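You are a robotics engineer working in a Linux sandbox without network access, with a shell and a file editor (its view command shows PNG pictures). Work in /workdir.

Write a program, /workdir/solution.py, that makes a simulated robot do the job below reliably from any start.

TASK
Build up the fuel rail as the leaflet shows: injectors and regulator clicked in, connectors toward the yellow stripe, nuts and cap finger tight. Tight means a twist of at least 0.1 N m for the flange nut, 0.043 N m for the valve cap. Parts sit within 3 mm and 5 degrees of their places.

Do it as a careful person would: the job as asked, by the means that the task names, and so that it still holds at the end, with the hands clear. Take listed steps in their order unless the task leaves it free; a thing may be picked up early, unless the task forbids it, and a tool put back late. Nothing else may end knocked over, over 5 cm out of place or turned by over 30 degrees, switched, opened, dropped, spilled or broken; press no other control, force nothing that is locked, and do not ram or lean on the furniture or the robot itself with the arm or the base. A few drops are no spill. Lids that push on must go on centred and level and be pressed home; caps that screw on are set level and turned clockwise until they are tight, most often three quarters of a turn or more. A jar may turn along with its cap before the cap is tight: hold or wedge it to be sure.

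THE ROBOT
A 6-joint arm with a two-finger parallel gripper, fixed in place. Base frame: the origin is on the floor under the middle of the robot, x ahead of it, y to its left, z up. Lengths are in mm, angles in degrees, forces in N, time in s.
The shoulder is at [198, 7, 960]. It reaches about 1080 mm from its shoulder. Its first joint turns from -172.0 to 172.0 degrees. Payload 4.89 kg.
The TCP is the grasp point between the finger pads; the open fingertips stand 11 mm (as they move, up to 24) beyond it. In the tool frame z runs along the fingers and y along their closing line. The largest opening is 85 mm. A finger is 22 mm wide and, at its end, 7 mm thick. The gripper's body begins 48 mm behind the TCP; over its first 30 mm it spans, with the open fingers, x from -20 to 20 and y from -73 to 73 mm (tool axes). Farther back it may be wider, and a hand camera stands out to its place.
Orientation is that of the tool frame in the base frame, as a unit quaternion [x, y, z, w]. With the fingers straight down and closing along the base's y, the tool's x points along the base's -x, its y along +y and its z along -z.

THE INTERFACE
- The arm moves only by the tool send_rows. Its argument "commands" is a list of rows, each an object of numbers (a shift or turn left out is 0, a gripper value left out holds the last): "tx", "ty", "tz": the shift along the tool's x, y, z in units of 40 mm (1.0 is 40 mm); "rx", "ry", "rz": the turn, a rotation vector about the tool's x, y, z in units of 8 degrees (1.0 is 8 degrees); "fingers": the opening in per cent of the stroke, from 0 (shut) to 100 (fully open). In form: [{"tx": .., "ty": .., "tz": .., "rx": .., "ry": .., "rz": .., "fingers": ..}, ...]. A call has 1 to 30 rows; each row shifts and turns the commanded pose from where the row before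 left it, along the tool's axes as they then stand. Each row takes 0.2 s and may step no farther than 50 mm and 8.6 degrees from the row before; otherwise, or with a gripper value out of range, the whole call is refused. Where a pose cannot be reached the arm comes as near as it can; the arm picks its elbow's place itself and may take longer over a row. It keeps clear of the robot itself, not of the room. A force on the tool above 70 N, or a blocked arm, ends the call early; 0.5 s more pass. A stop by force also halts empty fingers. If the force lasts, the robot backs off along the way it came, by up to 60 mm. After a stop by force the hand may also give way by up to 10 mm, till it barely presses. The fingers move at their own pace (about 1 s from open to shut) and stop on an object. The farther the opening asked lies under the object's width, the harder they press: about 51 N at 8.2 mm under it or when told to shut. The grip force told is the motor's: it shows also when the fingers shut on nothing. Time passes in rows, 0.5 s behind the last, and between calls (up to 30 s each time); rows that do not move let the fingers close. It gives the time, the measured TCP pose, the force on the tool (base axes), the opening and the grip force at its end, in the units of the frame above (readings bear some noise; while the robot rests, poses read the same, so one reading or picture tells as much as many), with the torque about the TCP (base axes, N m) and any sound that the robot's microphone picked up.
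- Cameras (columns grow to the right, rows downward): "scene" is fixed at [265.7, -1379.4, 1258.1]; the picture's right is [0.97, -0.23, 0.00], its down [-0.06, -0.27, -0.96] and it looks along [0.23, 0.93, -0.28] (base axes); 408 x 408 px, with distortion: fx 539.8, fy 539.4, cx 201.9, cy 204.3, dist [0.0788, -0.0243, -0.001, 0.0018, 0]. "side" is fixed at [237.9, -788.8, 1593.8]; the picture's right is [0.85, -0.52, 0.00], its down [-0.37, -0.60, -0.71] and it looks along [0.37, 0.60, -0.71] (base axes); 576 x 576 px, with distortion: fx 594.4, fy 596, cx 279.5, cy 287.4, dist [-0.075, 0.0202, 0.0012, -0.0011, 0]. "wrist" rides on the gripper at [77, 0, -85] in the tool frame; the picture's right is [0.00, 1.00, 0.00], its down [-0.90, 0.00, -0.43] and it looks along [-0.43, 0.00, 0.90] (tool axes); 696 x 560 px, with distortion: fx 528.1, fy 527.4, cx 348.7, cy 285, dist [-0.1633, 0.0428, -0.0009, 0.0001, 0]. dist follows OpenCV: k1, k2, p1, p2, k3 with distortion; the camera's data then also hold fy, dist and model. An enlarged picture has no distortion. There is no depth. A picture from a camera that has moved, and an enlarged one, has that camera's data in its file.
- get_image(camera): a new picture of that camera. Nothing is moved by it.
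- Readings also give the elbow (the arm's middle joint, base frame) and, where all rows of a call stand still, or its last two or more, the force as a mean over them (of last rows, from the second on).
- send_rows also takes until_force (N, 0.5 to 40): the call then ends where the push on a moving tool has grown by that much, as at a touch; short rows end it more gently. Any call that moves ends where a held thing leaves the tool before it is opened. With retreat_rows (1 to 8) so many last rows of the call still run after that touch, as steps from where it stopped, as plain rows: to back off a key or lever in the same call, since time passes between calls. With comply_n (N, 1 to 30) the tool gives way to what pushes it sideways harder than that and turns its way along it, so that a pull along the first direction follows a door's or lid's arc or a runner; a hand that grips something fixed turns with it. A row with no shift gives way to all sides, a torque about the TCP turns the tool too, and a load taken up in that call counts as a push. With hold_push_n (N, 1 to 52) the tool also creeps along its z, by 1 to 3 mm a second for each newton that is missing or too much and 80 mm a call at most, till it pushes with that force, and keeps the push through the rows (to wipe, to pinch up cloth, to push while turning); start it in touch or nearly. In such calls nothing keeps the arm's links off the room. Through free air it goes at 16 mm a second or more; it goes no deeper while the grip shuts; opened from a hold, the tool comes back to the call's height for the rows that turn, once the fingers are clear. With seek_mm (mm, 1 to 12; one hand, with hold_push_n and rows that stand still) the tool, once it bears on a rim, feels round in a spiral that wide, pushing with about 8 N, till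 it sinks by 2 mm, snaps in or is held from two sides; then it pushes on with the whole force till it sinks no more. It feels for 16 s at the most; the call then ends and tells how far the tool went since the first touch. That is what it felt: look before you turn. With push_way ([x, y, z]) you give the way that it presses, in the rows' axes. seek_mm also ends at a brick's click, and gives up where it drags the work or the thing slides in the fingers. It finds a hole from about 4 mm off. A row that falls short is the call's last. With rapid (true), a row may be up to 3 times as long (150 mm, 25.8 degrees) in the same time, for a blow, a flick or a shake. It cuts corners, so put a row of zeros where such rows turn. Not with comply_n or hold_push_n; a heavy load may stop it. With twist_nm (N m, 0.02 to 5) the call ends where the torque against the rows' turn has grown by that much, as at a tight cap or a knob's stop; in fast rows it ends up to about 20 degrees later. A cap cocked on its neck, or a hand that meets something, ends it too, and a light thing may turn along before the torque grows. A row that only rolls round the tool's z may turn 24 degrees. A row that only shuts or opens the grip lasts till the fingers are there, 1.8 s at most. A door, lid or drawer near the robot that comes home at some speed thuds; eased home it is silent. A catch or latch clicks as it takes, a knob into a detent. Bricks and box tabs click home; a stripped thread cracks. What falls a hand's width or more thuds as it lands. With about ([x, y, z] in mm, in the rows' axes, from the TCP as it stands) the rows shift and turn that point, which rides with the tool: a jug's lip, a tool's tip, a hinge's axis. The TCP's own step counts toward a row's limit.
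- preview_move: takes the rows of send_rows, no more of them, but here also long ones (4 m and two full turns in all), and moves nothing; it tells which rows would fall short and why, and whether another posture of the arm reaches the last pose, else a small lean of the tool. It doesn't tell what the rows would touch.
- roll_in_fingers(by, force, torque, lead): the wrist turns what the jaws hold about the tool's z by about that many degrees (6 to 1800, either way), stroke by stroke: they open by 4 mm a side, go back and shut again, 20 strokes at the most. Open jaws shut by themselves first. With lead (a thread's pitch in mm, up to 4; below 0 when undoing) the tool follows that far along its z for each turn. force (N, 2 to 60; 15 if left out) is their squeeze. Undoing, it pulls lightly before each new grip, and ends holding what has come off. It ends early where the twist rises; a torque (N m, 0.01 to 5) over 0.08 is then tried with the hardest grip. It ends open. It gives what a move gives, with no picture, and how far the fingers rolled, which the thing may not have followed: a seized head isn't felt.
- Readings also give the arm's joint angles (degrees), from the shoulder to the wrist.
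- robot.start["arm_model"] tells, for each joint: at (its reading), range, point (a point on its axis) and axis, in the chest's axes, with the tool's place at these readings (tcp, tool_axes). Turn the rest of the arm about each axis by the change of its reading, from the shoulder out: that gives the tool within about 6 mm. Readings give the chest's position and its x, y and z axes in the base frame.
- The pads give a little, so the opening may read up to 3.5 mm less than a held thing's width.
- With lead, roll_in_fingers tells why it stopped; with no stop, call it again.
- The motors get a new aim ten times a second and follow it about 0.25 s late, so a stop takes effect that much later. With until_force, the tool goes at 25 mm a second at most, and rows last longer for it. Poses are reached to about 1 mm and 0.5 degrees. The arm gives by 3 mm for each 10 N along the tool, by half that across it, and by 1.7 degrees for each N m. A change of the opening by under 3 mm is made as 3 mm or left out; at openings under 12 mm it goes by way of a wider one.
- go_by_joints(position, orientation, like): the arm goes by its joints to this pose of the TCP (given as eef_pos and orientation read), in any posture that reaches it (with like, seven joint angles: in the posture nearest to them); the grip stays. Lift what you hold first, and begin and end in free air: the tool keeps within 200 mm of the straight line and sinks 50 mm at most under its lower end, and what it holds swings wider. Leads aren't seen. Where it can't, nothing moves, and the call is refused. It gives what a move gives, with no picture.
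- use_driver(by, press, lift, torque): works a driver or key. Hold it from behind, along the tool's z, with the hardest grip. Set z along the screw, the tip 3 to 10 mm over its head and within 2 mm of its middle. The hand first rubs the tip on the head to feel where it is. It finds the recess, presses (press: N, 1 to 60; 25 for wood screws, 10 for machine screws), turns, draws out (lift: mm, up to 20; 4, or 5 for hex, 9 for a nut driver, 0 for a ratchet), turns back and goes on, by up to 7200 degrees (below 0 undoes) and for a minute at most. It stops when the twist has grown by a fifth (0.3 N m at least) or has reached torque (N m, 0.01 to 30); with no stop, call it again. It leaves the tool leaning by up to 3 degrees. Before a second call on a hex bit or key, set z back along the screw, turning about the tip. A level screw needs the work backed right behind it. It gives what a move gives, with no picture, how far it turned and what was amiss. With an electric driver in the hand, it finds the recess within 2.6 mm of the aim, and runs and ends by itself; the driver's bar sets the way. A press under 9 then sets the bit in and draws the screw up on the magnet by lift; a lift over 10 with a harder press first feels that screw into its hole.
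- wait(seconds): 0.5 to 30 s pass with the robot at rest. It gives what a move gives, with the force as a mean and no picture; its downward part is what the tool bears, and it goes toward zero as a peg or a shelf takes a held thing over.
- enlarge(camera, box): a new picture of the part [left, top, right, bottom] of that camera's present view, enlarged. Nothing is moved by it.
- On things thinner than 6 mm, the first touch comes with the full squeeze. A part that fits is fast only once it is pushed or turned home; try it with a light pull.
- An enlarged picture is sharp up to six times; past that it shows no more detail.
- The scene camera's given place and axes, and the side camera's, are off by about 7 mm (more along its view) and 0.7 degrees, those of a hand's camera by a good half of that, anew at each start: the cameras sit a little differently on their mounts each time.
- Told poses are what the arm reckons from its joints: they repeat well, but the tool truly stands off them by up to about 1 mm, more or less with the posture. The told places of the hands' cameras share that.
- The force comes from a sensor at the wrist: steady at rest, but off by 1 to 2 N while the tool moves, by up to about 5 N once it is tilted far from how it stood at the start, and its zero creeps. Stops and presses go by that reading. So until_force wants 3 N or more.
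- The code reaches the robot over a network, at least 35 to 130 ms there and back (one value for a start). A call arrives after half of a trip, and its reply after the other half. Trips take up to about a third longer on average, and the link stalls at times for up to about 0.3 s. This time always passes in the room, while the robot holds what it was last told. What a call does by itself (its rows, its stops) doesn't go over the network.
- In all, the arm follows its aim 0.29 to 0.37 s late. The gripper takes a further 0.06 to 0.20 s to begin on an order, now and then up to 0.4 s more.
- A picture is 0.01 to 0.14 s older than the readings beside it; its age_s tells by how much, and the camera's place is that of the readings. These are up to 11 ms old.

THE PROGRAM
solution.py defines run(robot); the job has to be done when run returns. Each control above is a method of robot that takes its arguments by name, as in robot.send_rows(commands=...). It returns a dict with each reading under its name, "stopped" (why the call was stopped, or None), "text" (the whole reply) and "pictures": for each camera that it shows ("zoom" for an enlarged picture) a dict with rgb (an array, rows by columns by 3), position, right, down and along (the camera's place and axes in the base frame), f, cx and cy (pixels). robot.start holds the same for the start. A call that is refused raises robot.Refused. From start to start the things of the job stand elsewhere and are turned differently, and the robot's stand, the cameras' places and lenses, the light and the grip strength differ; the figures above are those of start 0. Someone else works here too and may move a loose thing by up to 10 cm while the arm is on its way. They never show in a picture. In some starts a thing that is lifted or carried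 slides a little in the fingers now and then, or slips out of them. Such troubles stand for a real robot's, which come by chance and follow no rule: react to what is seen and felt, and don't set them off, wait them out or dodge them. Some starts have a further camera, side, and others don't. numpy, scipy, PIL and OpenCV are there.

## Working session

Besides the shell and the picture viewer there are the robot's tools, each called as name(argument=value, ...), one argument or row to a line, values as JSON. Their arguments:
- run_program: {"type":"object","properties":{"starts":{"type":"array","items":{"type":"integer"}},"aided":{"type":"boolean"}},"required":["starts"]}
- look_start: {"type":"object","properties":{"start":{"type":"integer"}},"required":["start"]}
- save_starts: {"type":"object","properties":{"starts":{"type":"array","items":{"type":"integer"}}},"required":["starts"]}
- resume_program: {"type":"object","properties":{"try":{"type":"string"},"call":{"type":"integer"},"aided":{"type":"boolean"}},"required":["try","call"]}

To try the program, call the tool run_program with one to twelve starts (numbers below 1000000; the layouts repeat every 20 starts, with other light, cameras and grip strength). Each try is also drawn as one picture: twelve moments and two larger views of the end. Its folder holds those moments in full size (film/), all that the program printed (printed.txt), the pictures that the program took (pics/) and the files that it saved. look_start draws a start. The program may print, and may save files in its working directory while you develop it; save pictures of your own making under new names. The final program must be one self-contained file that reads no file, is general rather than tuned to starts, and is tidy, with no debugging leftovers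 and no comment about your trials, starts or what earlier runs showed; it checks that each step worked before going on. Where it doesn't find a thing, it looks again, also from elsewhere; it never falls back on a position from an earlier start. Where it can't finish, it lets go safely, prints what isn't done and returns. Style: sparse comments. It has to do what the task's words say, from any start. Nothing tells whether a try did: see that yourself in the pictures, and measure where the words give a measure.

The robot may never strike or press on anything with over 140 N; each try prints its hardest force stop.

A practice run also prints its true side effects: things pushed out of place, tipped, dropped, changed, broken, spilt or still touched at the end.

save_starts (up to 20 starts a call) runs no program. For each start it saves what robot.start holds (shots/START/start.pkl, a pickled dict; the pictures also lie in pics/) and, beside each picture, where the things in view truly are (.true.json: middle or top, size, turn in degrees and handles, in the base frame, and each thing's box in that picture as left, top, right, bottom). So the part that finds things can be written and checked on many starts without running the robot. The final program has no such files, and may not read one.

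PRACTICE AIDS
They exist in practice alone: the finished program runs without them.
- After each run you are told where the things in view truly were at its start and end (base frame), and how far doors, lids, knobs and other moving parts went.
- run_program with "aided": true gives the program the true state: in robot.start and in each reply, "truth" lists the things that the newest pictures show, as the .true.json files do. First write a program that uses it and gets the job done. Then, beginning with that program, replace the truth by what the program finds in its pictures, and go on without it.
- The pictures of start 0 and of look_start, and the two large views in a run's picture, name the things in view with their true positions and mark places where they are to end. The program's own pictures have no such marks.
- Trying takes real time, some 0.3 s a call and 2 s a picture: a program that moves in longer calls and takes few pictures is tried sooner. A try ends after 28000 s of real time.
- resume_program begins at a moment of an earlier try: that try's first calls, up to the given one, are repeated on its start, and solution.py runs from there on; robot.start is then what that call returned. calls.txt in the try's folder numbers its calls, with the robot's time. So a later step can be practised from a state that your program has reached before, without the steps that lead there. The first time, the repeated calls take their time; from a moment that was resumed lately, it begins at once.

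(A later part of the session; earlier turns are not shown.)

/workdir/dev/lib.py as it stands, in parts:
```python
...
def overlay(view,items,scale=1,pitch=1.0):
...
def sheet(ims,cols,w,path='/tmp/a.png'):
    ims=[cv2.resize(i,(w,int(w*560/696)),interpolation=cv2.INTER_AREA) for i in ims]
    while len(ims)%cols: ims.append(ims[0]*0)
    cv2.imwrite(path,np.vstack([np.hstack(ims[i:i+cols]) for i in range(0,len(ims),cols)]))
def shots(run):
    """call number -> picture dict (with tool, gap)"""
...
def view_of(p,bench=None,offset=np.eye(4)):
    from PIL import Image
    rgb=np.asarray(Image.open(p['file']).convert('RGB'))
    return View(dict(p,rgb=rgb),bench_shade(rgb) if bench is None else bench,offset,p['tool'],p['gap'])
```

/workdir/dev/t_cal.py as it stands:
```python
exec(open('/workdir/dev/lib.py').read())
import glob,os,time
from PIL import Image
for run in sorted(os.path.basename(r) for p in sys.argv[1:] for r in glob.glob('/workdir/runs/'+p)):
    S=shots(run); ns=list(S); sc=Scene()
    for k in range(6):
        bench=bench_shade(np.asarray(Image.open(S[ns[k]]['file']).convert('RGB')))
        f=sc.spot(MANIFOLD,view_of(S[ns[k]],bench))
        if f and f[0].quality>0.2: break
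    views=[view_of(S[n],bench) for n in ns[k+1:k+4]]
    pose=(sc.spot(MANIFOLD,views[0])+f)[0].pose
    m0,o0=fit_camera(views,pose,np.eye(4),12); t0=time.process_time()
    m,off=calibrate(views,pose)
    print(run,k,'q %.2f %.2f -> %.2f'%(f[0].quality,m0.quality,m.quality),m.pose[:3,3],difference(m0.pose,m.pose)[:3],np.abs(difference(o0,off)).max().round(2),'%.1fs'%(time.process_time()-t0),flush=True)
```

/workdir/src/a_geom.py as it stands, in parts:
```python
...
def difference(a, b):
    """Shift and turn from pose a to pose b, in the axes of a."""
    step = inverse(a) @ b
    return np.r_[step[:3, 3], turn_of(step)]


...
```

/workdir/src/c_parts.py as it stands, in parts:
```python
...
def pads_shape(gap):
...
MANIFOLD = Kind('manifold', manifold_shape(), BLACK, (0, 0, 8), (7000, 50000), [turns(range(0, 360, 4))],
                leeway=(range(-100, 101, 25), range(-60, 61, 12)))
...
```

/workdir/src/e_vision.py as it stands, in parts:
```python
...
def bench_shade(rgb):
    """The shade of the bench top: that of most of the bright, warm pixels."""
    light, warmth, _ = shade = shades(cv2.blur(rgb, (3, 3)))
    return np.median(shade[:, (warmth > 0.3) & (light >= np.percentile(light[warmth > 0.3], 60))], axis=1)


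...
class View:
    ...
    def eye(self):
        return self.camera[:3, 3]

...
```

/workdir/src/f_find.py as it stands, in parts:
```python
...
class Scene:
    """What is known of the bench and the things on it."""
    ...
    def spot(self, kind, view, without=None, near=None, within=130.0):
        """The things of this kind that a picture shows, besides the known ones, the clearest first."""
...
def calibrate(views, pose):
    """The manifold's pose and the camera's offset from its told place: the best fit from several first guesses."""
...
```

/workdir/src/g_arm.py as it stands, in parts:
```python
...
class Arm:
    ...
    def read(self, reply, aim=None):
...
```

```bash
cd /workdir && cat src/e_vision.py && cat dev/lib.py && sed -n 1,255p src/c_parts.py
```

```text
# ---------------------------------------------------------------- pictures

def ramp(value, low, high):
    return np.clip((value - low) / (high - low), 0, 1)


def shades(rgb):
    """Brightness, warmth and greenness; the last two hardly depend on the light's strength."""
    red, green, blue = np.moveaxis(np.log(np.asarray(rgb, np.float32) + 8), -1, 0)
    return np.stack([(red + green + blue) / 3, (red + green) / 2 - blue, green - red])


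def bench_shade(rgb):
    """The shade of the bench top: that of most of the bright, warm pixels."""
    light, warmth, _ = shade = shades(cv2.blur(rgb, (3, 3)))
    return np.median(shade[:, (warmth > 0.3) & (light >= np.percentile(light[warmth > 0.3], 60))], axis=1)


def lighting(rgb, bench):
    """The shade that the bench has around each pixel, in this picture's light and exposure."""
    off = shades(cv2.resize(rgb, None, fx=1 / 8, fy=1 / 8, interpolation=cv2.INTER_AREA)) - bench[:, None, None]
    wood = (np.abs(off[1] + 0.17 * off[0]) < 0.1) & (np.abs(off[2]) < 0.1) & (off[0] > -0.75)
    sums = cv2.GaussianBlur(np.dstack([*(off * wood), wood]), (0, 0), 9)
    return np.moveaxis(cv2.resize(bench + sums[..., :3] / (sums[..., 3:] + 0.02), rgb.shape[1::-1]), -1, 0)


def tints_of(rgb, bench):
    """For each stuff, how much each pixel looks like it."""
    light, warmth, greenness = shades(rgb) - lighting(rgb, bench)
    green = ramp(greenness, 0.25, 0.6) * ramp(warmth + greenness / 2, -0.6, -0.3)
    blue = ramp(-warmth, 0.65, 1.0) * (1 - green)
    grey = ramp(-warmth, 0.08, 0.33) * (1 - green) * (1 - blue)
    brass = ramp(greenness + 0.4 * warmth - 0.08 * light, 0.025, 0.08) * ramp(warmth, -0.25, -0.08) * (1 - green)
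    wood = (1 - green) * (1 - blue) * (1 - grey) * (1 - brass)
    tints = {NOTHING: wood, STEEL: grey, GREEN: green, BLUE: blue, BRASS: brass, BLACK: -light / 0.9,
             WHITE: (light - 2 * np.maximum(warmth, -0.5) / 3) / 0.5, YELLOW: ramp(warmth, 0.05, 0.6) * (1 - green)}
    return {stuff: tint.astype(np.float32) for stuff, tint in tints.items()}


class View:
    """A picture with its lens, the told place of its camera and the place of the tool."""

    def __init__(self, picture, bench, offset, tool, gap):
        self.rgb = cv2.GaussianBlur(np.asarray(picture['rgb'], np.float32), (0, 0), 0.8)
        self.told = pointing(picture['along'], picture['right'], picture['position'])
        self.camera, self.tool, self.gap = self.told @ offset, tool, gap
        hand = hand_shape(round(gap)).solids
        self.hand = hand.only(hand.balls[:, 2] > -80).at(tool)
        self.focal = np.array([picture['f'], picture.get('fy', picture['f'])])
        self.centre = np.array([picture['cx'], picture['cy']])
        self.dist = np.array(picture.get('dist', np.zeros(5)), float)
        self.size = np.array(self.rgb.shape[1::-1])
        self.tints = tints_of(self.rgb, bench)

    @property
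    def eye(self):
        return self.camera[:3, 3]

    def project(self, points, camera=None):
        camera = self.camera if camera is None else camera
        local = (points - camera[:3, 3]) @ camera[:3, :3]
        flat = np.clip(local[..., :2] / np.maximum(local[..., 2:], 1e-3), -1.2, 1.2)
        k1, k2, p1, p2, k3 = self.dist
        x, y = flat[..., 0], flat[..., 1]
        r2 = x * x + y * y
        gain = 1 + r2 * (k1 + r2 * (k2 + r2 * k3))
        bent = np.stack([x * gain + 2 * p1 * x * y + p2 * (r2 + 2 * x * x),
                         y * gain + 2 * p2 * x * y + p1 * (r2 + 2 * y * y)], -1)
        return bent * self.focal + self.centre

    def rays(self, pixels):
        matrix = np.array([[self.focal[0], 0, self.centre[0]], [0, self.focal[1], self.centre[1]], [0, 0, 1]])
        flat = cv2.undistortPoints(np.array(pixels, float).reshape(-1, 1, 2), matrix, self.dist).reshape(np.shape(pixels))
        return unit(flat @ self.camera[:3, :2].T + self.camera[:3, 2])

    def on_level(self, pixel, z):
        ray = self.rays(pixel)
        return self.eye + ray * (z - self.eye[2]) / min(ray[2], -0.05)

    def shows(self, pixels, border=2):
        return np.all((pixels >= border) & (pixels <= self.size - 1 - border), axis=-1)


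def sample(image, pixels):
    return cv2.remap(image, pixels.astype(np.float32), None, cv2.INTER_LINEAR, borderMode=cv2.BORDER_REPLICATE)


@dataclass
class Match:
    """Edge points of a shape, and the lines in a picture on which they were found."""
    view: View
    points: np.ndarray
    normals: np.ndarray
    offsets: np.ndarray
    weights: np.ndarray
    scale: float
    sought: float

    def misses(self, pose, camera=None):
        pixels = self.view.project(carry(pose, self.points), camera)
        return ((pixels * self.normals).sum(1) - self.offsets) / self.scale


def match_edges(view, shape, pose, others, reach):
    """Seeks the shape's visible edges in a picture, up to reach (mm) from where the pose puts them."""
    scale = view.focal[0] / max(norm(carry(pose, shape.solids.balls[:, :3].mean(0)) - view.eye), 50)
    rows = shape.edges(carry(inverse(pose), view.eye), max(0.7, 5 / scale))
    rows = rows[view.shows(view.project(carry(pose, rows[:, :3])), 4)]
    points, tangents = carry(pose, rows[:, :3]), rows[:, 3:6] @ pose[:3, :3].T
    distance, rays = np.linalg.norm(points - view.eye, axis=1), unit(points - view.eye)
    across = unit(np.cross(rays, tangents))
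    solids = Solids.join([shape.solids.at(pose), others])
    sides = [solids.cast(view.eye, unit(points + way * 0.6 * across - view.eye)) for way in (-1, 1)]
    hidden = solids.cast(view.eye, rays)[0] < distance - 0.5 - 2 * rows[:, 6]
    keep = ~hidden & (np.abs((rays * tangents).sum(1)) < 0.95)
    if keep.sum() < 5:
        return Match(view, np.zeros((0, 3)), np.zeros((0, 2)), np.zeros(0), np.zeros(0), scale, 0.0)
    rows, points, tangents, across = rows[keep], points[keep], tangents[keep], across[keep]
    before, after = sides[0][1][keep], sides[1][1][keep]

    pixels = view.project(points)
    along = unit(view.project(points + 0.1 * tangents) - pixels)
    normals = along[:, ::-1] * [1, -1]
    normals *= np.sign(((view.project(points + 0.1 * across) - pixels) * normals).sum(1))[:, None]
    span = max(2.0, reach * scale)
    steps = np.arange(-int(span) - 4, int(span) + 5)
    grid = pixels[:, None] + steps[:, None] * normals[:, None]
    colours = np.sqrt(sum(sample(view.rgb, grid + k * along[:, None]) for k in (-1.5, 0, 1.5)) / 3 + 10)
    slope = np.linalg.norm(np.gradient(colours, axis=1), axis=2)
    slope[~view.shows(grid)] = 0

    known = ((before > STEEL) | (after > STEEL)) & (before != after)
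    fall, apart = np.zeros_like(slope), int(np.clip(0.5 * scale, 2, 4))
    for stuff in (set(before) | set(after)) - {NOTHING}:
        tint = sample(view.tints[stuff], grid)
        sign = ((before == stuff).astype(float) - (after == stuff)) * np.where(known & (stuff == STEEL), 0, 1)
        fall += sign[:, None] * (np.roll(tint, apart, 1) - np.roll(tint, -apart, 1))
    gate = np.clip(np.where(known, 0.12, np.where(before == after, 1, 0.6))[:, None] + 1.5 * fall, 0.01, 1)
    peak = (slope >= np.roll(slope, 1, 1)) & (slope > np.roll(slope, -1, 1)) & (np.abs(steps) <= span)
    strength = peak * gate * slope / (slope + 0.5)
    best = np.argmax(strength * np.exp(-(steps / span) ** 2), 1).clip(1, len(steps) - 2)
    i = np.arange(len(best))
    left, top, right = slope[i, best - 1], slope[i, best], slope[i, best + 1]
    found = steps[best] + np.clip(0.5 * (left - right) / np.minimum(left - 2 * top + right, -1e-6), -1, 1)
    worth = np.where(known, 1.0, 0.5)
    weights = worth * np.clip(2.5 * (strength[i, best] - 0.1), 0, 1)
    return Match(view, rows[:, :3], normals, (pixels * normals).sum(1) + found, weights, scale, worth.sum())


def least_squares(misses, weights, spread, tolerance, start):
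    """Robust Gauss-Newton for parameters that are expected near zero, within their spread."""
    x = start.copy()
    for _ in range(4):
        r = misses(x)
        jacobian = np.column_stack([(misses(x + 1e-3 * e) - r) / 1e-3 for e in np.eye(len(x))])
        w = weights / (1 + (r / tolerance) ** 2) ** 2 / (3 * tolerance) ** 2
        x -= np.linalg.solve(jacobian.T @ (w[:, None] * jacobian) + np.diag(1 / spread ** 2),
                             jacobian.T @ (w * r) + x / spread ** 2)
    return x


import sys,pickle,json
exec(''.join(open('/workdir/src/'+f).read() for f in sorted(__import__('os').listdir('/workdir/src')) if f.endswith('.py')))
np.set_printoptions(precision=2,suppress=True,linewidth=150)
NONE=Solids.join([])
def overlay(view,items,scale=1,pitch=1.0):
    im=cv2.resize(np.clip(view.rgb[...,::-1],0,255).astype(np.uint8),None,fx=scale,fy=scale,interpolation=cv2.INTER_CUBIC).copy()
    allso=Solids.join([s.solids.at(p) for s,p in items])
    for s,p in items:
        rows=s.edges(carry(inverse(p),view.eye),pitch); P=carry(p,rows[:,:3])
        if not len(P): continue
        vis=allso.cast(view.eye,unit(P-view.eye))[0]>np.linalg.norm(P-view.eye,axis=1)-0.5-2*rows[:,6]
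        for u in (view.project(P[vis])+0.5)*scale-0.5:
            if abs(u).max()<5000: cv2.circle(im,(int(u[0]*16),int(u[1]*16)),16,(255,0,255),-1,cv2.LINE_AA,4)
    return im
def sheet(ims,cols,w,path='/tmp/a.png'):
    ims=[cv2.resize(i,(w,int(w*560/696)),interpolation=cv2.INTER_AREA) for i in ims]
    while len(ims)%cols: ims.append(ims[0]*0)
    cv2.imwrite(path,np.vstack([np.hstack(ims[i:i+cols]) for i in range(0,len(ims),cols)]))
def shots(run):
    """call number -> picture dict (with tool, gap)"""
    from PIL import Image; import glob
    S=pickle.load(open(f'/workdir/runs/{run}/shots.pkl','rb'))
    F=[f for f in sorted(glob.glob(f'/workdir/runs/{run}/pics/*.png')) if '/000_' not in f]
    for (n,p),f in zip(S.items(),F[len(F)-len(S):]):
        p['file']=f
        p['tool']=frame(Rotation.from_quat(p['orientation']).as_matrix(),p['eef_pos']); p['zoom']='dist' not in p
    return S
def view_of(p,bench=None,offset=np.eye(4)):
    from PIL import Image
    rgb=np.asarray(Image.open(p['file']).convert('RGB'))
    return View(dict(p,rgb=rgb),bench_shade(rgb) if bench is None else bench,offset,p['tool'],p['gap'])
# ---------------------------------------------------------------- the things of the job

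# The manifold's frame lies on the bench, with x along the bores and -y toward the stripe.
BORES = (-105, -35, 35, 105)
STUDS = ((-70, 28), (70, 28))
BOSS_TOP, POST_TOP, STUD_TOP = 52.0, 125.0, 140.0
# The rail's frame lies under its cups.
BAR_Z, EAR_UNDER, EAR_TOP = 23.1, 29.7, 34.5
PORT_X, PORT_TOP, VALVE_X, VALVE_BASE, VALVE_TOP = 125.0, 45.8, -125.0, 37.4, 45.3
INJECTOR_STUB, REGULATOR_STUB = 13.2, 10.0
REGULATOR_SEAT, CAP_SEAT = 36.8, 38.3
NUT_SEAT = POST_TOP + EAR_TOP - EAR_UNDER
BENCH = 740.0           # a first guess at the bench's height, until it is measured
WORK_SIDE, WORK_FRONT, WORK_BACK = 600, -210, 320  # the clear part of the bench around the manifold
OPEN = 85.2
MOUNT = pointing([-0.4302, 0, 0.9028], Y, [76.3, -1.2, -84.7])


def manifold_shape(fine=True):
    s = Shape(5)
    s.box((-174.7, 174.7), (-61.7, 61.7), (0, 7.7), BLACK)
    s.box((-150, 150), (-23, 45), (7.7, 36), STEEL, edges=False)
    s.box((-148.2, 148.2), (-22.7, -16.5), (36, 36.3), YELLOW)
    for x, y in product((-165, 165), (-52, 52)):
        s.turned([(6.5, 7.7), (6.5, 12)], STEEL, shift([x, y, 0]), edges=False)
    for x in BORES:
        place = shift([x, 0, 0])
        s.turned([(13.9, 36), (13.9, BOSS_TOP)], STEEL, place, fine)
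        s.turned([(13.6, 23), (13.6, 43.9)], STEEL, place @ shift(22 * Z) @ spin(X, 90), fine)
        if fine:
            s.ring(8.4, BOSS_TOP, place)
            s.ring(7.2, BOSS_TOP - 1.3, place, sunk=2)
    for x, y in STUDS:
        s.turned([(11, 36), (9, POST_TOP)], STEEL, shift([x, y, 0]), fine)
        s.turned([(3.95, POST_TOP), (3.95, STUD_TOP - 0.8), (3.3, STUD_TOP)], STEEL, shift([x, y, 0]), fine)
    return s.done()


def block_shape(half_x, half_y, height, holes, radius):
    s = Shape(5)
    s.box((-half_x, half_x), (-half_y, half_y), (0, height), WHITE)
    for x, y in holes:
        s.hole(radius, height, shift([x, y, 0]))
    for way in (-1, 1):
        s.box((way * half_x, way * (half_x + 21.9)), (-11.9, 11.9), (0, 2.7), BLACK)
        s.turned([(4.7, 2.7), (4.7, 6)], STEEL, shift([way * (half_x + 12), 0, 0]), edges=False)
    return s.done()


def leaflet_shape():
    s = Shape(10)
    s.box((-210, 210), (0, 3), (0, 298), STEEL, spin(X, -27.5))
    return s.done()


def injector_shape():
    s = Shape(2)
    s.turned([(5.1, 0), (7.05, 2.5), (7.05, 5.2)], STEEL)
    s.turned([(7.15, 5.2), (7.15, 7.35)], BLUE)
    s.turned([(7.05, 7.35), (7.05, INJECTOR_STUB)], STEEL)
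    s.turned([(10.5, INJECTOR_STUB), (10.5, 25.4)], STEEL)
    s.turned([(9.5, 25.4), (9.5, 49.5), (6.5, 53.45)], GREEN)
    s.turned([(6.5, 53.45), (6.5, 60.3)], STEEL)
    s.turned([(6.75, 60.3), (6.75, 62.4)], BLUE)
    s.turned([(6.5, 62.4), (6.5, 64.55), (4, 68)], STEEL)
    s.box((6.5, 23.9), (-6.75, 6.75), (35.3, 46.6), BLACK)
    return s.done()


def rail_shape():
    s = Shape(3)
    corners, axis = np.array([(7.9, 7.1), (-7.9, 7.1), (-7.9, -7.1), (7.9, -7.1)]), shift(BAR_Z * Z) @ pointing(X, Y)
    section = np.repeat(corners, 3, 0) + 3 * heading(np.add.outer([0, 90, 180, 270], [0, 45, 90]).ravel())[:, :2]
    for x in (-145, -72.5, 0, 72.5):
        s.prism(section, x, x + 72.5, STEEL, axis, edges=False)
        for y, z in corners:
            s.fillet((x, y, BAR_Z + z), (x + 72.5, y, BAR_Z + z), 3, np.sign([0, y, z]))
    for x, z in product((-142, 142), (-7.1, 7.1)):
        s.fillet((x, -8, BAR_Z + z), (x, 8, BAR_Z + z), 3, np.sign([x, 0, z]))
    for x in BORES:
        s.turned([(11.4, 0), (11.4, 13)], STEEL, shift([x, 0, 0]))
    for x, y in STUDS:
        s.turned([(10.9, EAR_UNDER), (10.9, EAR_TOP)], STEEL, shift([x, y, 0]))
        s.ring(4.4, EAR_TOP, shift([x, y, 0]))
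        s.box((x - 7.8, x + 7.8), (10, y - 7.6), (EAR_UNDER, EAR_TOP), STEEL)
    s.turned([(12.9, 33.2), (12.9, PORT_TOP)], STEEL, shift(PORT_X * X))
    s.ring(7.5, PORT_TOP, shift(PORT_X * X))
    s.ring(6.3, PORT_TOP - 1, shift(PORT_X * X), sunk=2)
    s.hexagon(12.1, 33.2, VALVE_BASE, BRASS, shift(VALVE_X * X) @ spin(Z, 30))
    s.turned([(3.9, VALVE_BASE), (3.9, VALVE_TOP - 1), (3.1, VALVE_TOP)], BRASS, shift(VALVE_X * X))
    s.turned([(4, 145), (4, 164.3)], STEEL, shift(BAR_Z * Z) @ spin(Y, -90))
    return s.done()


def regulator_shape():
    s = Shape(2.5)
    s.turned([(3.9, 0), (6, 2), (6, REGULATOR_STUB)], STEEL)
    s.turned([(15.9, REGULATOR_STUB), (18.4, 12.8), (18.4, 33.9), (11.9, 40)], BRASS)
    s.contour([(19.7, 21.4), (19.7, 24.5)])
    s.turned([(2.5, 40), (2.5, 50)], BRASS)
    return s.done()


def nut_shape():
    s = Shape(1.5)
    s.turned([(8.85, 0), (8.85, 1.8)], BRASS)
    s.hexagon(13, 1.8, 10.3, BRASS)
    s.hole(4.3, 10.3)
    s.hole(4.3, 0, spin(X, 180))
    return s.done()


def cap_shape():
    s = Shape(2)
    s.turned([(7.85, 0), (7.85, 15), (6.9, 16)], BLUE)
    s.hole(4, 0, spin(X, 180))
    return s.done()


def fingertip(gap):
    """How far the fingertips stand beyond the TCP at this opening."""
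    return np.sqrt(57.5 ** 2 - (gap / 2 - 5.7) ** 2) - 32.5


def pads_shape(gap):
    s = Shape(3)
    tip = fingertip(gap) + 0.45
    for way in (-1, 1):
        inner, back, outer = way * (gap / 2 + np.array([0.15, 1.5, 6.6]))
        s.box((-11, 11), (inner, back), (tip - 37.5, tip), BLACK, edges=False)
        s.box((-11, 11), (back, outer), (tip - 37.5, tip - 4), STEEL, edges=False)
        s.lines += list(np.array([[(-11, inner, tip - 34), (-11, inner, tip - 6)], [(-7, inner, tip), (7, inner, tip)],
                                  [(11, outer, tip - 34), (11, outer, tip - 6)], [(8.75, back, tip), (8.75, outer, tip)]]))
    return s.done()


@lru_cache(None)
def hand_shape(gap):
    s = Shape(4)
    g, tip = gap / 2, fingertip(gap)
    for side in (np.eye(4), spin(Z, 180)):
        s.box((-11, 11), (g, g + 7.5), (tip - 37.5, tip), BLACK, side)
        flat = side @ pointing(X, Y)
        s.prism([(g + 5, tip - 5), (g + 5, tip - 45), (g + 30, tip - 45), (g + 13.5, tip - 5)], -7.5, 7.5, BLACK, flat)
        s.prism([(g + 1, tip - 38), (g + 1, tip - 56), (g + 33, tip - 56), (g + 33, tip - 44), (g + 15, tip - 38)],
                -14, 14, BLACK, flat)
        s.prism([(g + 1, tip - 50), (8, -96), (66, -96), (68 + g / 7, -56 - g / 2), (g + 33, tip - 50)], -20, 20, BLACK, flat)
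    s.box((-20, 20), (-25, 25), (-101, -47), BLACK)
    s.grain = 8
    s.turned([(39, -200), (39, -100)], BLACK)
    s.box((-56, -30), (-18, 18), (-123, -82), BLACK)
    s.box((-18, 18), (-18, 18), (-32, 2), BLACK, MOUNT)
    s.box((-10, 10), (18, 60), (-24, -10), BLACK, MOUNT)
    s.grain = 4
    return s.done()


def turns(yaws, tilt=0, rolls=(0,)):
    return Rotation.from_euler('ZYZ', list(product(yaws, [tilt], rolls)), degrees=True).as_matrix()


def lying(tilt, roll, shape):
    """The pose in which a shape rests on a level top at the origin, tipped and rolled like this."""
    pose = spin(Y, tilt) @ spin(Z, roll) @ shift(-shape.middle)
    return shift(-carry(pose, shape.points)[:, 2].min() * Z) @ pose


@dataclass(eq=False)
class Kind:
    name: str
    shape: Shape
    mark: int           # the stuff by which it is spotted
    anchor: tuple       # the middle of that patch
    area: tuple         # the least and most that is seen of it, in mm2
    turns: list         # for each way in which it may rest, how it may be turned
    rests: tuple = ()   # tilts and rolls in which it can be let go on the bench; none if it is fixed
    period: int = 360   # it looks the same when turned by this about z; 0 if round
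    leeway: tuple = ((0,), (0,))  # how far the patch's middle may lie off the anchor, along x and y
    sure: float = 0.4   # the least share of its edges that a picture has to show

    @property
    def rough(self):
        """How far off a first guess at its edges may be."""
        return 6 if self.shape.radius > 50 else 3

    @property
    def close(self):
        """The camera's distance for a good look at it."""
        return max(230, 2.5 * self.shape.radius)

    @property
    def variants(self):
        """Small turns of it."""
        moves = [spin(axis, 10) for axis in (X, -X, Y, -Y)]
        moves += [spin(Z, roll) for roll in range(0, self.period or 1, 20 if self is NUT else 24)]
        return [shift(self.shape.middle * Z) @ move @ shift(-self.shape.middle * Z) for move in moves]


RAIL_ROLLS = (0, -47, 90, -160, 180)  # on its cups, on its ears, on its side, and on its port in two ways
ROUND = range(0, 360, 15)
SMALL_HOLES, LARGE_HOLES = ((0, 0),), tuple(product((-25, 25), (-30, 30)))
SMALL_TOP, LARGE_TOP = 17.7, 22.0
MANIFOLD = Kind('manifold', manifold_shape(), BLACK, (0, 0, 8), (7000, 50000), [turns(range(0, 360, 4))],
                leeway=(range(-100, 101, 25), range(-60, 61, 12)))
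LARGE_BLOCK = Kind('injector block', block_shape(50, 55, LARGE_TOP, LARGE_HOLES, 7.7), WHITE, (0, 0, 22),
                   (5000, 18000), [turns(range(0, 180, 5))], period=180, leeway=((-20, 0, 20),) * 2)
SMALL_BLOCK = Kind('regulator block', block_shape(30, 30, SMALL_TOP, SMALL_HOLES, 7), WHITE, (0, 0, 18),
                   (1800, 6000), [turns(range(0, 180, 5))], period=180, leeway=((-10, 0, 10),) * 2)
LEAFLET = Kind('leaflet', leaflet_shape(), STEEL, (0, 0, 0), (0, 0), [])
INJECTOR = Kind('injector', injector_shape(), GREEN, (0, 0, 38), (90, 1500),
                [turns(ROUND, 92, (81,)), turns(ROUND, 92, (-81,)), turns(ROUND), turns(ROUND, 180),
                 *(turns(ROUND, tilt, range(0, 360, 30)) for tilt in (35, 60, 77, 92, 107, 128))],
                ((92, 81), (92, -81)))
RAIL = Kind('rail', rail_shape(), STEEL, (0, 0, 26), (2000, 14000),
            [turns(range(0, 360, 3)) @ spin(X, roll)[:3, :3] for roll in RAIL_ROLLS],
            ((0, 0), (35, 90), (125, 90)), leeway=(range(-90, 91, 30), (0,)), sure=0.22)
REGULATOR = Kind('regulator', regulator_shape(), BRASS, (0, 0, 25), (450, 2400),
                 [*(turns(range(yaw, yaw + 40, 10), 90) for yaw in range(0, 360, 40)),
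                  *(turns(ROUND, tilt) for tilt in (0, 45, 68, 112, 140))], ((90, 0),), period=0)
NUT = Kind('flange nut', nut_shape(), BRASS, (0, 0, 5), (45, 480),
           [turns(range(0, 60, 10)), turns(range(0, 60, 10), 180), turns(ROUND, 104, (30,))],
           ((0, 0), (104, 30), (180, 0)), period=60)
CAP = Kind('valve cap', cap_shape(), BLUE, (0, 0, 8), (110, 520),
           [turns([0]), turns([0], 180), turns(ROUND, 90)], ((0, 0), (90, 0), (180, 0)), period=0)
NEEDED = {INJECTOR: 4, RAIL: 1, NUT: 2, REGULATOR: 1, CAP: 1}  # in the leaflet's order


@dataclass(eq=False)
class Thing:
    kind: Kind
    pose: np.ndarray
    quality: float = 0.0  # the share of its edges that the pictures showed
    edges: float = 0.0    # how many were sought
    colours: float = 1.0  # how well its patch of colour has the right outline
    seen_from: float = np.inf
    seat: object = None   # where it was put
    fitted: bool = False
    tried: tuple = ()     # the grasps that came to nothing
    views: tuple = ()     # the last pictures in which it was measured since it was put down

    @property
    def middle(self):
        return carry(self.pose, self.kind.shape.middle)

    @property
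    def solids(self):
        return self.kind.shape.solids.at(self.pose)

    @property
    def vague(self):
        return self.seen_from > self.kind.close + 70

    @property
    def merit(self):
        return self.quality ** 2 * self.edges ** 0.7 * self.colours ** 3
```

```bash
cd /workdir && ls runs/031_start60/pics | head -50; head -30 runs/031_start60/printed.txt; ls runs/031_start60; head -20 runs/031_start63/printed.txt; cat dev/mont.py
```

```text
000_scene.json
000_scene.png
000_side.json
000_side.png
000_wrist.json
000_wrist.png
002_wrist.json
002_wrist.png
005_wrist.json
005_wrist.png
007_wrist.json
007_wrist.png
010_wrist.json
010_wrist.png
013_wrist.json
013_wrist.png
016_wrist.json
016_wrist.png
018_wrist.json
018_wrist.png
021_wrist.json
021_wrist.png
025_wrist.json
025_wrist.png
028_wrist.json
028_wrist.png
032_wrist.json
032_wrist.png
036_wrist.json
036_wrist.png
040_wrist.json
040_wrist.png
043_wrist.json
043_wrist.png
045_wrist.json
045_wrist.png
048_wrist.json
048_wrist.png
050_wrist.json
050_wrist.png
053_wrist.json
053_wrist.png
055_wrist.json
055_wrist.png
058_wrist.json
058_wrist.png
060_wrist.json
060_wrist.png
064_wrist.json
064_wrist.png
Stopped: the manifold is not to be seen.
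Not fitted: 4 x injector, 1 x rail, 2 x flange nut, 1 x regulator, 1 x valve cap
robot time 196.4 calls 61
calls.txt
film
film.png
log.txt
pics
printed.txt
shots.pkl
solution.py
Setback: the injector is not where the fingers sought it.
Setback: the injector is not where the fingers sought it.
Setback: the injector is not where the fingers sought it.
Setback: the injector is not where the fingers sought it.
Setback: the injector is not where the fingers sought it.
Setback: the injector is not where the fingers sought it.
Setback: the injector is not where the fingers sought it.
Setback: the injector is not where the fingers sought it.
Setback: the injector is not where the fingers sought it.
Stopped: the injector is not where the fingers sought it.
Not fitted: 4 x injector, 1 x rail, 2 x flange nut, 1 x regulator, 1 x valve cap
robot time 279.9 calls 105
import sys,cv2,numpy as np
out,cols,w=sys.argv[1],int(sys.argv[2]),int(sys.argv[3])
ims=[]
for f in sys.argv[4:]:
    im=cv2.imread(f); im=cv2.resize(im,(w,int(im.shape[0]*w/im.shape[1])),interpolation=cv2.INTER_AREA)
    cv2.putText(im,'/'.join(f.split('/')[-2:])[-30:],(4,14),0,0.45,(0,255,255),1); ims.append(im)
rows=[]
for i in range(0,len(ims),cols):
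    r=ims[i:i+cols]; h=max(x.shape[0] for x in r)
    r=[np.pad(x,((0,h-x.shape[0]),(0,0),(0,0))) for x in r]+[np.zeros((h,w,3),np.uint8)]*(cols-len(r))
    rows.append(np.hstack(r))
cv2.imwrite(out,np.vstack(rows))
```

```bash
cd /workdir && python dev/mont.py /tmp/a.png 4 480 runs/031_start60/pics/{002,005,007,010}_wrist.png $(ls runs/031_start63/pics/*_wrist.png | sed -n 2,5p)
```

```text
(no output)
```

View /tmp/a.png

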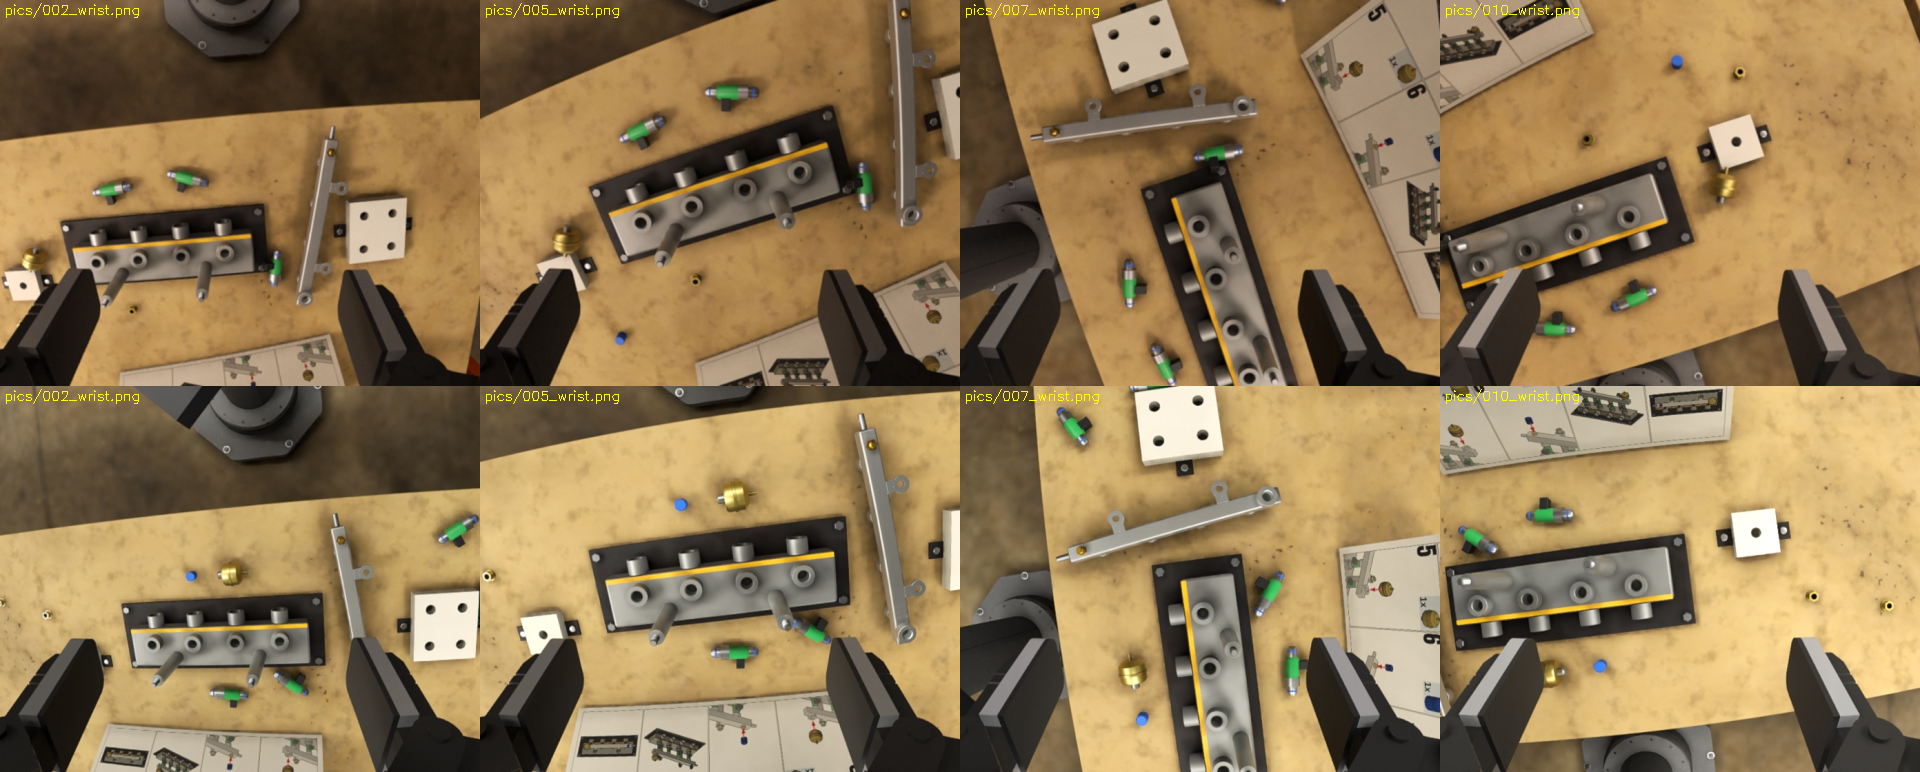

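```bash
cd /workdir && (OMP_NUM_THREADS=1 timeout 550 python dev/t_cal.py '031_*' '024_*' > /tmp/c1.txt 2>&1 & OMP_NUM_THREADS=1 timeout 550 python dev/t_cal.py '028_*' '029_*' > /tmp/c2.txt 2>&1; wait); cat /tmp/c1.txt /tmp/c2.txt
```

```text
024_start21 0 q 0.54 0.66 -> 0.66 [610.2  -20.28 737.79] [ 0.01 -0.07  0.08] 0.02 1.9s
024_start23 0 q 0.67 0.72 -> 0.72 [ 417.04 -445.96  739.06] [ 0. -0. -0.] 0.0 1.9s
024_start28 0 q 0.35 0.73 -> 0.73 [609.99 -68.86 738.51] [0. 0. 0.] 0.0 1.9s
024_start30 0 q 0.40 0.73 -> 0.73 [559.93 -69.71 738.44] [0. 0. 0.] 0.0 1.9s
024_start31 0 q 0.53 0.73 -> 0.73 [ 609.48 -119.55  739.21] [0. 0. 0.] 0.0 2.0s
024_start32 0 q 0.60 0.75 -> 0.75 [ 760.61 -169.56  739.47] [0. 0. 0.] 0.0 2.0s
024_start33 0 q 0.33 0.75 -> 0.75 [ 660.61 -221.57  739.58] [ 0.01  0.   -0.03] 0.0 1.9s
024_start34 0 q 0.31 0.66 -> 0.66 [ 276.03 -586.49  738.69] [-0.  0. -0.] 0.0 2.0s
024_start35 0 q 0.71 0.73 -> 0.73 [610.48 -20.51 738.71] [-0.  0.  0.] 0.0 2.0s
024_start36 0 q 0.60 0.75 -> 0.75 [709.49 130.01 738.66] [ 0. -0.  0.] 0.0 2.0s
024_start37 0 q 0.65 0.74 -> 0.74 [ 760.36 -220.67  738.7 ] [0. 0. 0.] 0.0 2.0s
024_start38 0 q 0.33 0.69 -> 0.69 [ 660.5  -120.29  738.4 ] [0. 0. 0.] 0.0 1.9s
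031_start60 0 q 0.59 0.39 -> 0.40 [ 610.29 -180.5   729.47] [-0.94 -0.21 -0.35] 0.49 1.9s
031_start61 0 q 0.62 0.74 -> 0.74 [610.52 -20.81 738.22] [ 0. -0.  0.] 0.0 1.9s
031_start62 0 q 0.74 0.70 -> 0.70 [ 559.89 -119.22  738.57] [0. 0. 0.] 0.0 2.0s
031_start63 0 q 0.65 0.57 -> 0.57 [ 417.1  -445.55  729.83] [0. 0. 0.] 0.0 2.0s
031_start64 0 q 0.54 0.71 -> 0.71 [ 759.94 -120.12  738.56] [-0.    0.   -0.01] 0.0 2.0s
031_start65 0 q 0.36 0.69 -> 0.69 [ 559.5  -120.09  738.8 ] [0. 0. 0.] 0.0 2.0s
031_start66 0 q 0.37 0.67 -> 0.67 [ 609.27 -169.77  739.  ] [ 0. -0.  0.] 0.0 1.9s
031_start67 0 q 0.54 0.64 -> 0.65 [659.65  79.86 737.49] [ 0.   -0.01  0.  ] 0.0 2.0s
031_start68 0 q 0.56 0.68 -> 0.70 [609.79 -70.04 738.45] [-0.01 -0.06  0.01] 0.02 2.0s
031_start69 0 q 0.53 0.71 -> 0.71 [ 659.42 -169.67  738.68] [-0.  0. -0.] 0.0 2.0s
031_start70 0 q 0.39 0.67 -> 0.67 [559.93 -69.2  737.47] [-0.   -0.03  0.05] 0.01 2.0s
031_start71 0 q 0.58 0.70 -> 0.70 [ 611.13 -120.55  738.74] [-0.01 -0.    0.02] 0.0 2.0s
028_start39 0 q 0.32 0.62 -> 0.62 [711.05 -70.23 738.88] [ 0.02 -0.09  0.14] 0.01 2.0s
028_start40 0 q 0.68 0.75 -> 0.75 [ 609.38 -169.5   739.51] [-0.  0. -0.] 0.0 2.0s
028_start41 0 q 0.71 0.76 -> 0.76 [611.45 -21.08 739.65] [ 0. -0. -0.] 0.0 2.0s
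028_start42 0 q 0.63 0.76 -> 0.76 [ 559.57 -120.    739.13] [ 0.01 -0.    0.07] 0.01 1.9s
028_start43 0 q 0.38 0.61 -> 0.62 [ 417.52 -447.68  737.58] [ 0.   -0.03  0.02] 0.02 2.0s
028_start44 0 q 0.63 0.75 -> 0.75 [ 759.82 -119.77  738.65] [0. 0. 0.] 0.0 2.0s
028_start45 0 q 0.48 0.72 -> 0.73 [ 560.34 -119.77  739.43] [-0.   -0.    0.01] 0.0 1.9s
028_start46 0 q 0.34 0.67 -> 0.68 [ 610.82 -169.77  738.57] [-0.06 -0.01  0.18] 0.01 2.0s
028_start47 0 q 0.39 0.75 -> 0.75 [660.24  79.73 738.43] [ 0.  0. -0.] 0.0 1.9s
028_start48 0 q 0.52 0.73 -> 0.73 [609.48 -70.33 738.79] [0. 0. 0.] 0.0 2.0s
028_start49 0 q 0.44 0.67 -> 0.67 [ 659.38 -170.18  738.86] [0. 0. 0.] 0.0 2.1s
028_start54 0 q 0.46 0.68 -> 0.68 [ 276.77 -586.39  738.88] [0. 0. 0.] 0.0 2.0s
029_start41 0 q 0.73 0.76 -> 0.76 [611.43 -21.06 739.74] [0. 0. 0.] 0.0 1.9s
029_start42 0 q 0.63 0.74 -> 0.74 [ 559.84 -120.08  738.63] [ 0.  0. -0.] 0.0 1.9s
029_start46 0 q 0.33 0.68 -> 0.68 [ 610.85 -169.83  738.46] [0. 0. 0.] 0.0 2.0s
029_start50 0 q 0.39 0.63 -> 0.63 [560.92 -69.56 737.89] [ 0.01 -0.02  0.07] 0.02 2.0s
029_start51 0 q 0.62 0.70 -> 0.71 [ 610.94 -120.5   738.54] [ 0.01 -0.05  0.06] 0.02 2.0s
029_start52 0 q 0.63 0.67 -> 0.68 [ 760.76 -169.48  738.43] [ 0.01 -0.04  0.02] 0.01 2.0s
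029_start53 0 q 0.35 0.67 -> 0.67 [ 660.18 -221.33  736.94] [ 0.01  0.   -0.06] 0.01 2.0s
029_start55 0 q 0.38 0.70 -> 0.71 [609.14 -20.48 739.19] [0.1  0.   0.19] 0.01 2.0s
029_start56 0 q 0.40 0.75 -> 0.75 [710.21 130.01 738.75] [0. 0. 0.] 0.0 1.9s
029_start57 0 q 0.52 0.73 -> 0.73 [ 759.82 -219.39  739.37] [ 0. -0. -0.] 0.0 2.0s
029_start58 0 q 0.51 0.71 -> 0.71 [ 660.26 -120.84  739.39] [0. 0. 0.] 0.0 2.0s
029_start59 0 q 0.52 0.66 -> 0.68 [708.82 -69.67 738.14] [-0.08 -0.05 -0.02] 0.03 2.0s
```

```bash
cd /workdir && cat > dev/t_cal2.py <<'EOF'
exec(open('/workdir/dev/lib.py').read())
import glob,os,time
from PIL import Image
def load(run):
    S=shots(run); ns=list(S); sc=Scene()
    for k in range(6):
        bench=bench_shade(np.asarray(Image.open(S[ns[k]]['file']).convert('RGB')))
        v0=view_of(S[ns[k]],bench)
        f=sc.spot(MANIFOLD,v0)
        if f and f[0].quality>0.2: break
    views=[view_of(S[n],bench) for n in ns[k+1:k+4]]
    pose=(sc.spot(MANIFOLD,views[0])+f)[0].pose
    return views,pose,v0
if __name__=='__main__':
    ims=[]
    for run in sys.argv[1:]:
        views,pose,_=load(run)
        print(run,'spot',pose[:3,3])
        pads=pads_shape(views[0].gap)
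        ims.append(overlay(views[0],[(MANIFOLD.shape,pose),(pads,views[0].tool)],pitch=2))
        m,off=calibrate(views,pose)
        print(m.quality,m.pose[:3,3],difference(np.eye(4),off))
        ims+=[overlay(v,[(MANIFOLD.shape,m.pose),(pads,v.tool)],pitch=2) for v in views[:2]]
    sheet(ims,3,696)
EOF
OMP_NUM_THREADS=1 python dev/t_cal2.py 031_start60 031_start63
```

```text
031_start60 spot [ 611.71 -182.25  739.47]
0.39919150204583803 [ 610.29 -180.5   729.47] [-0.11 -4.11  6.59  0.02  0.24  0.13]
031_start63 spot [ 411.52 -446.9   739.83]
0.5685787808110806 [ 417.1  -445.55  729.83] [ 1.16 -3.95  6.44 -0.46  0.59  0.12]
```

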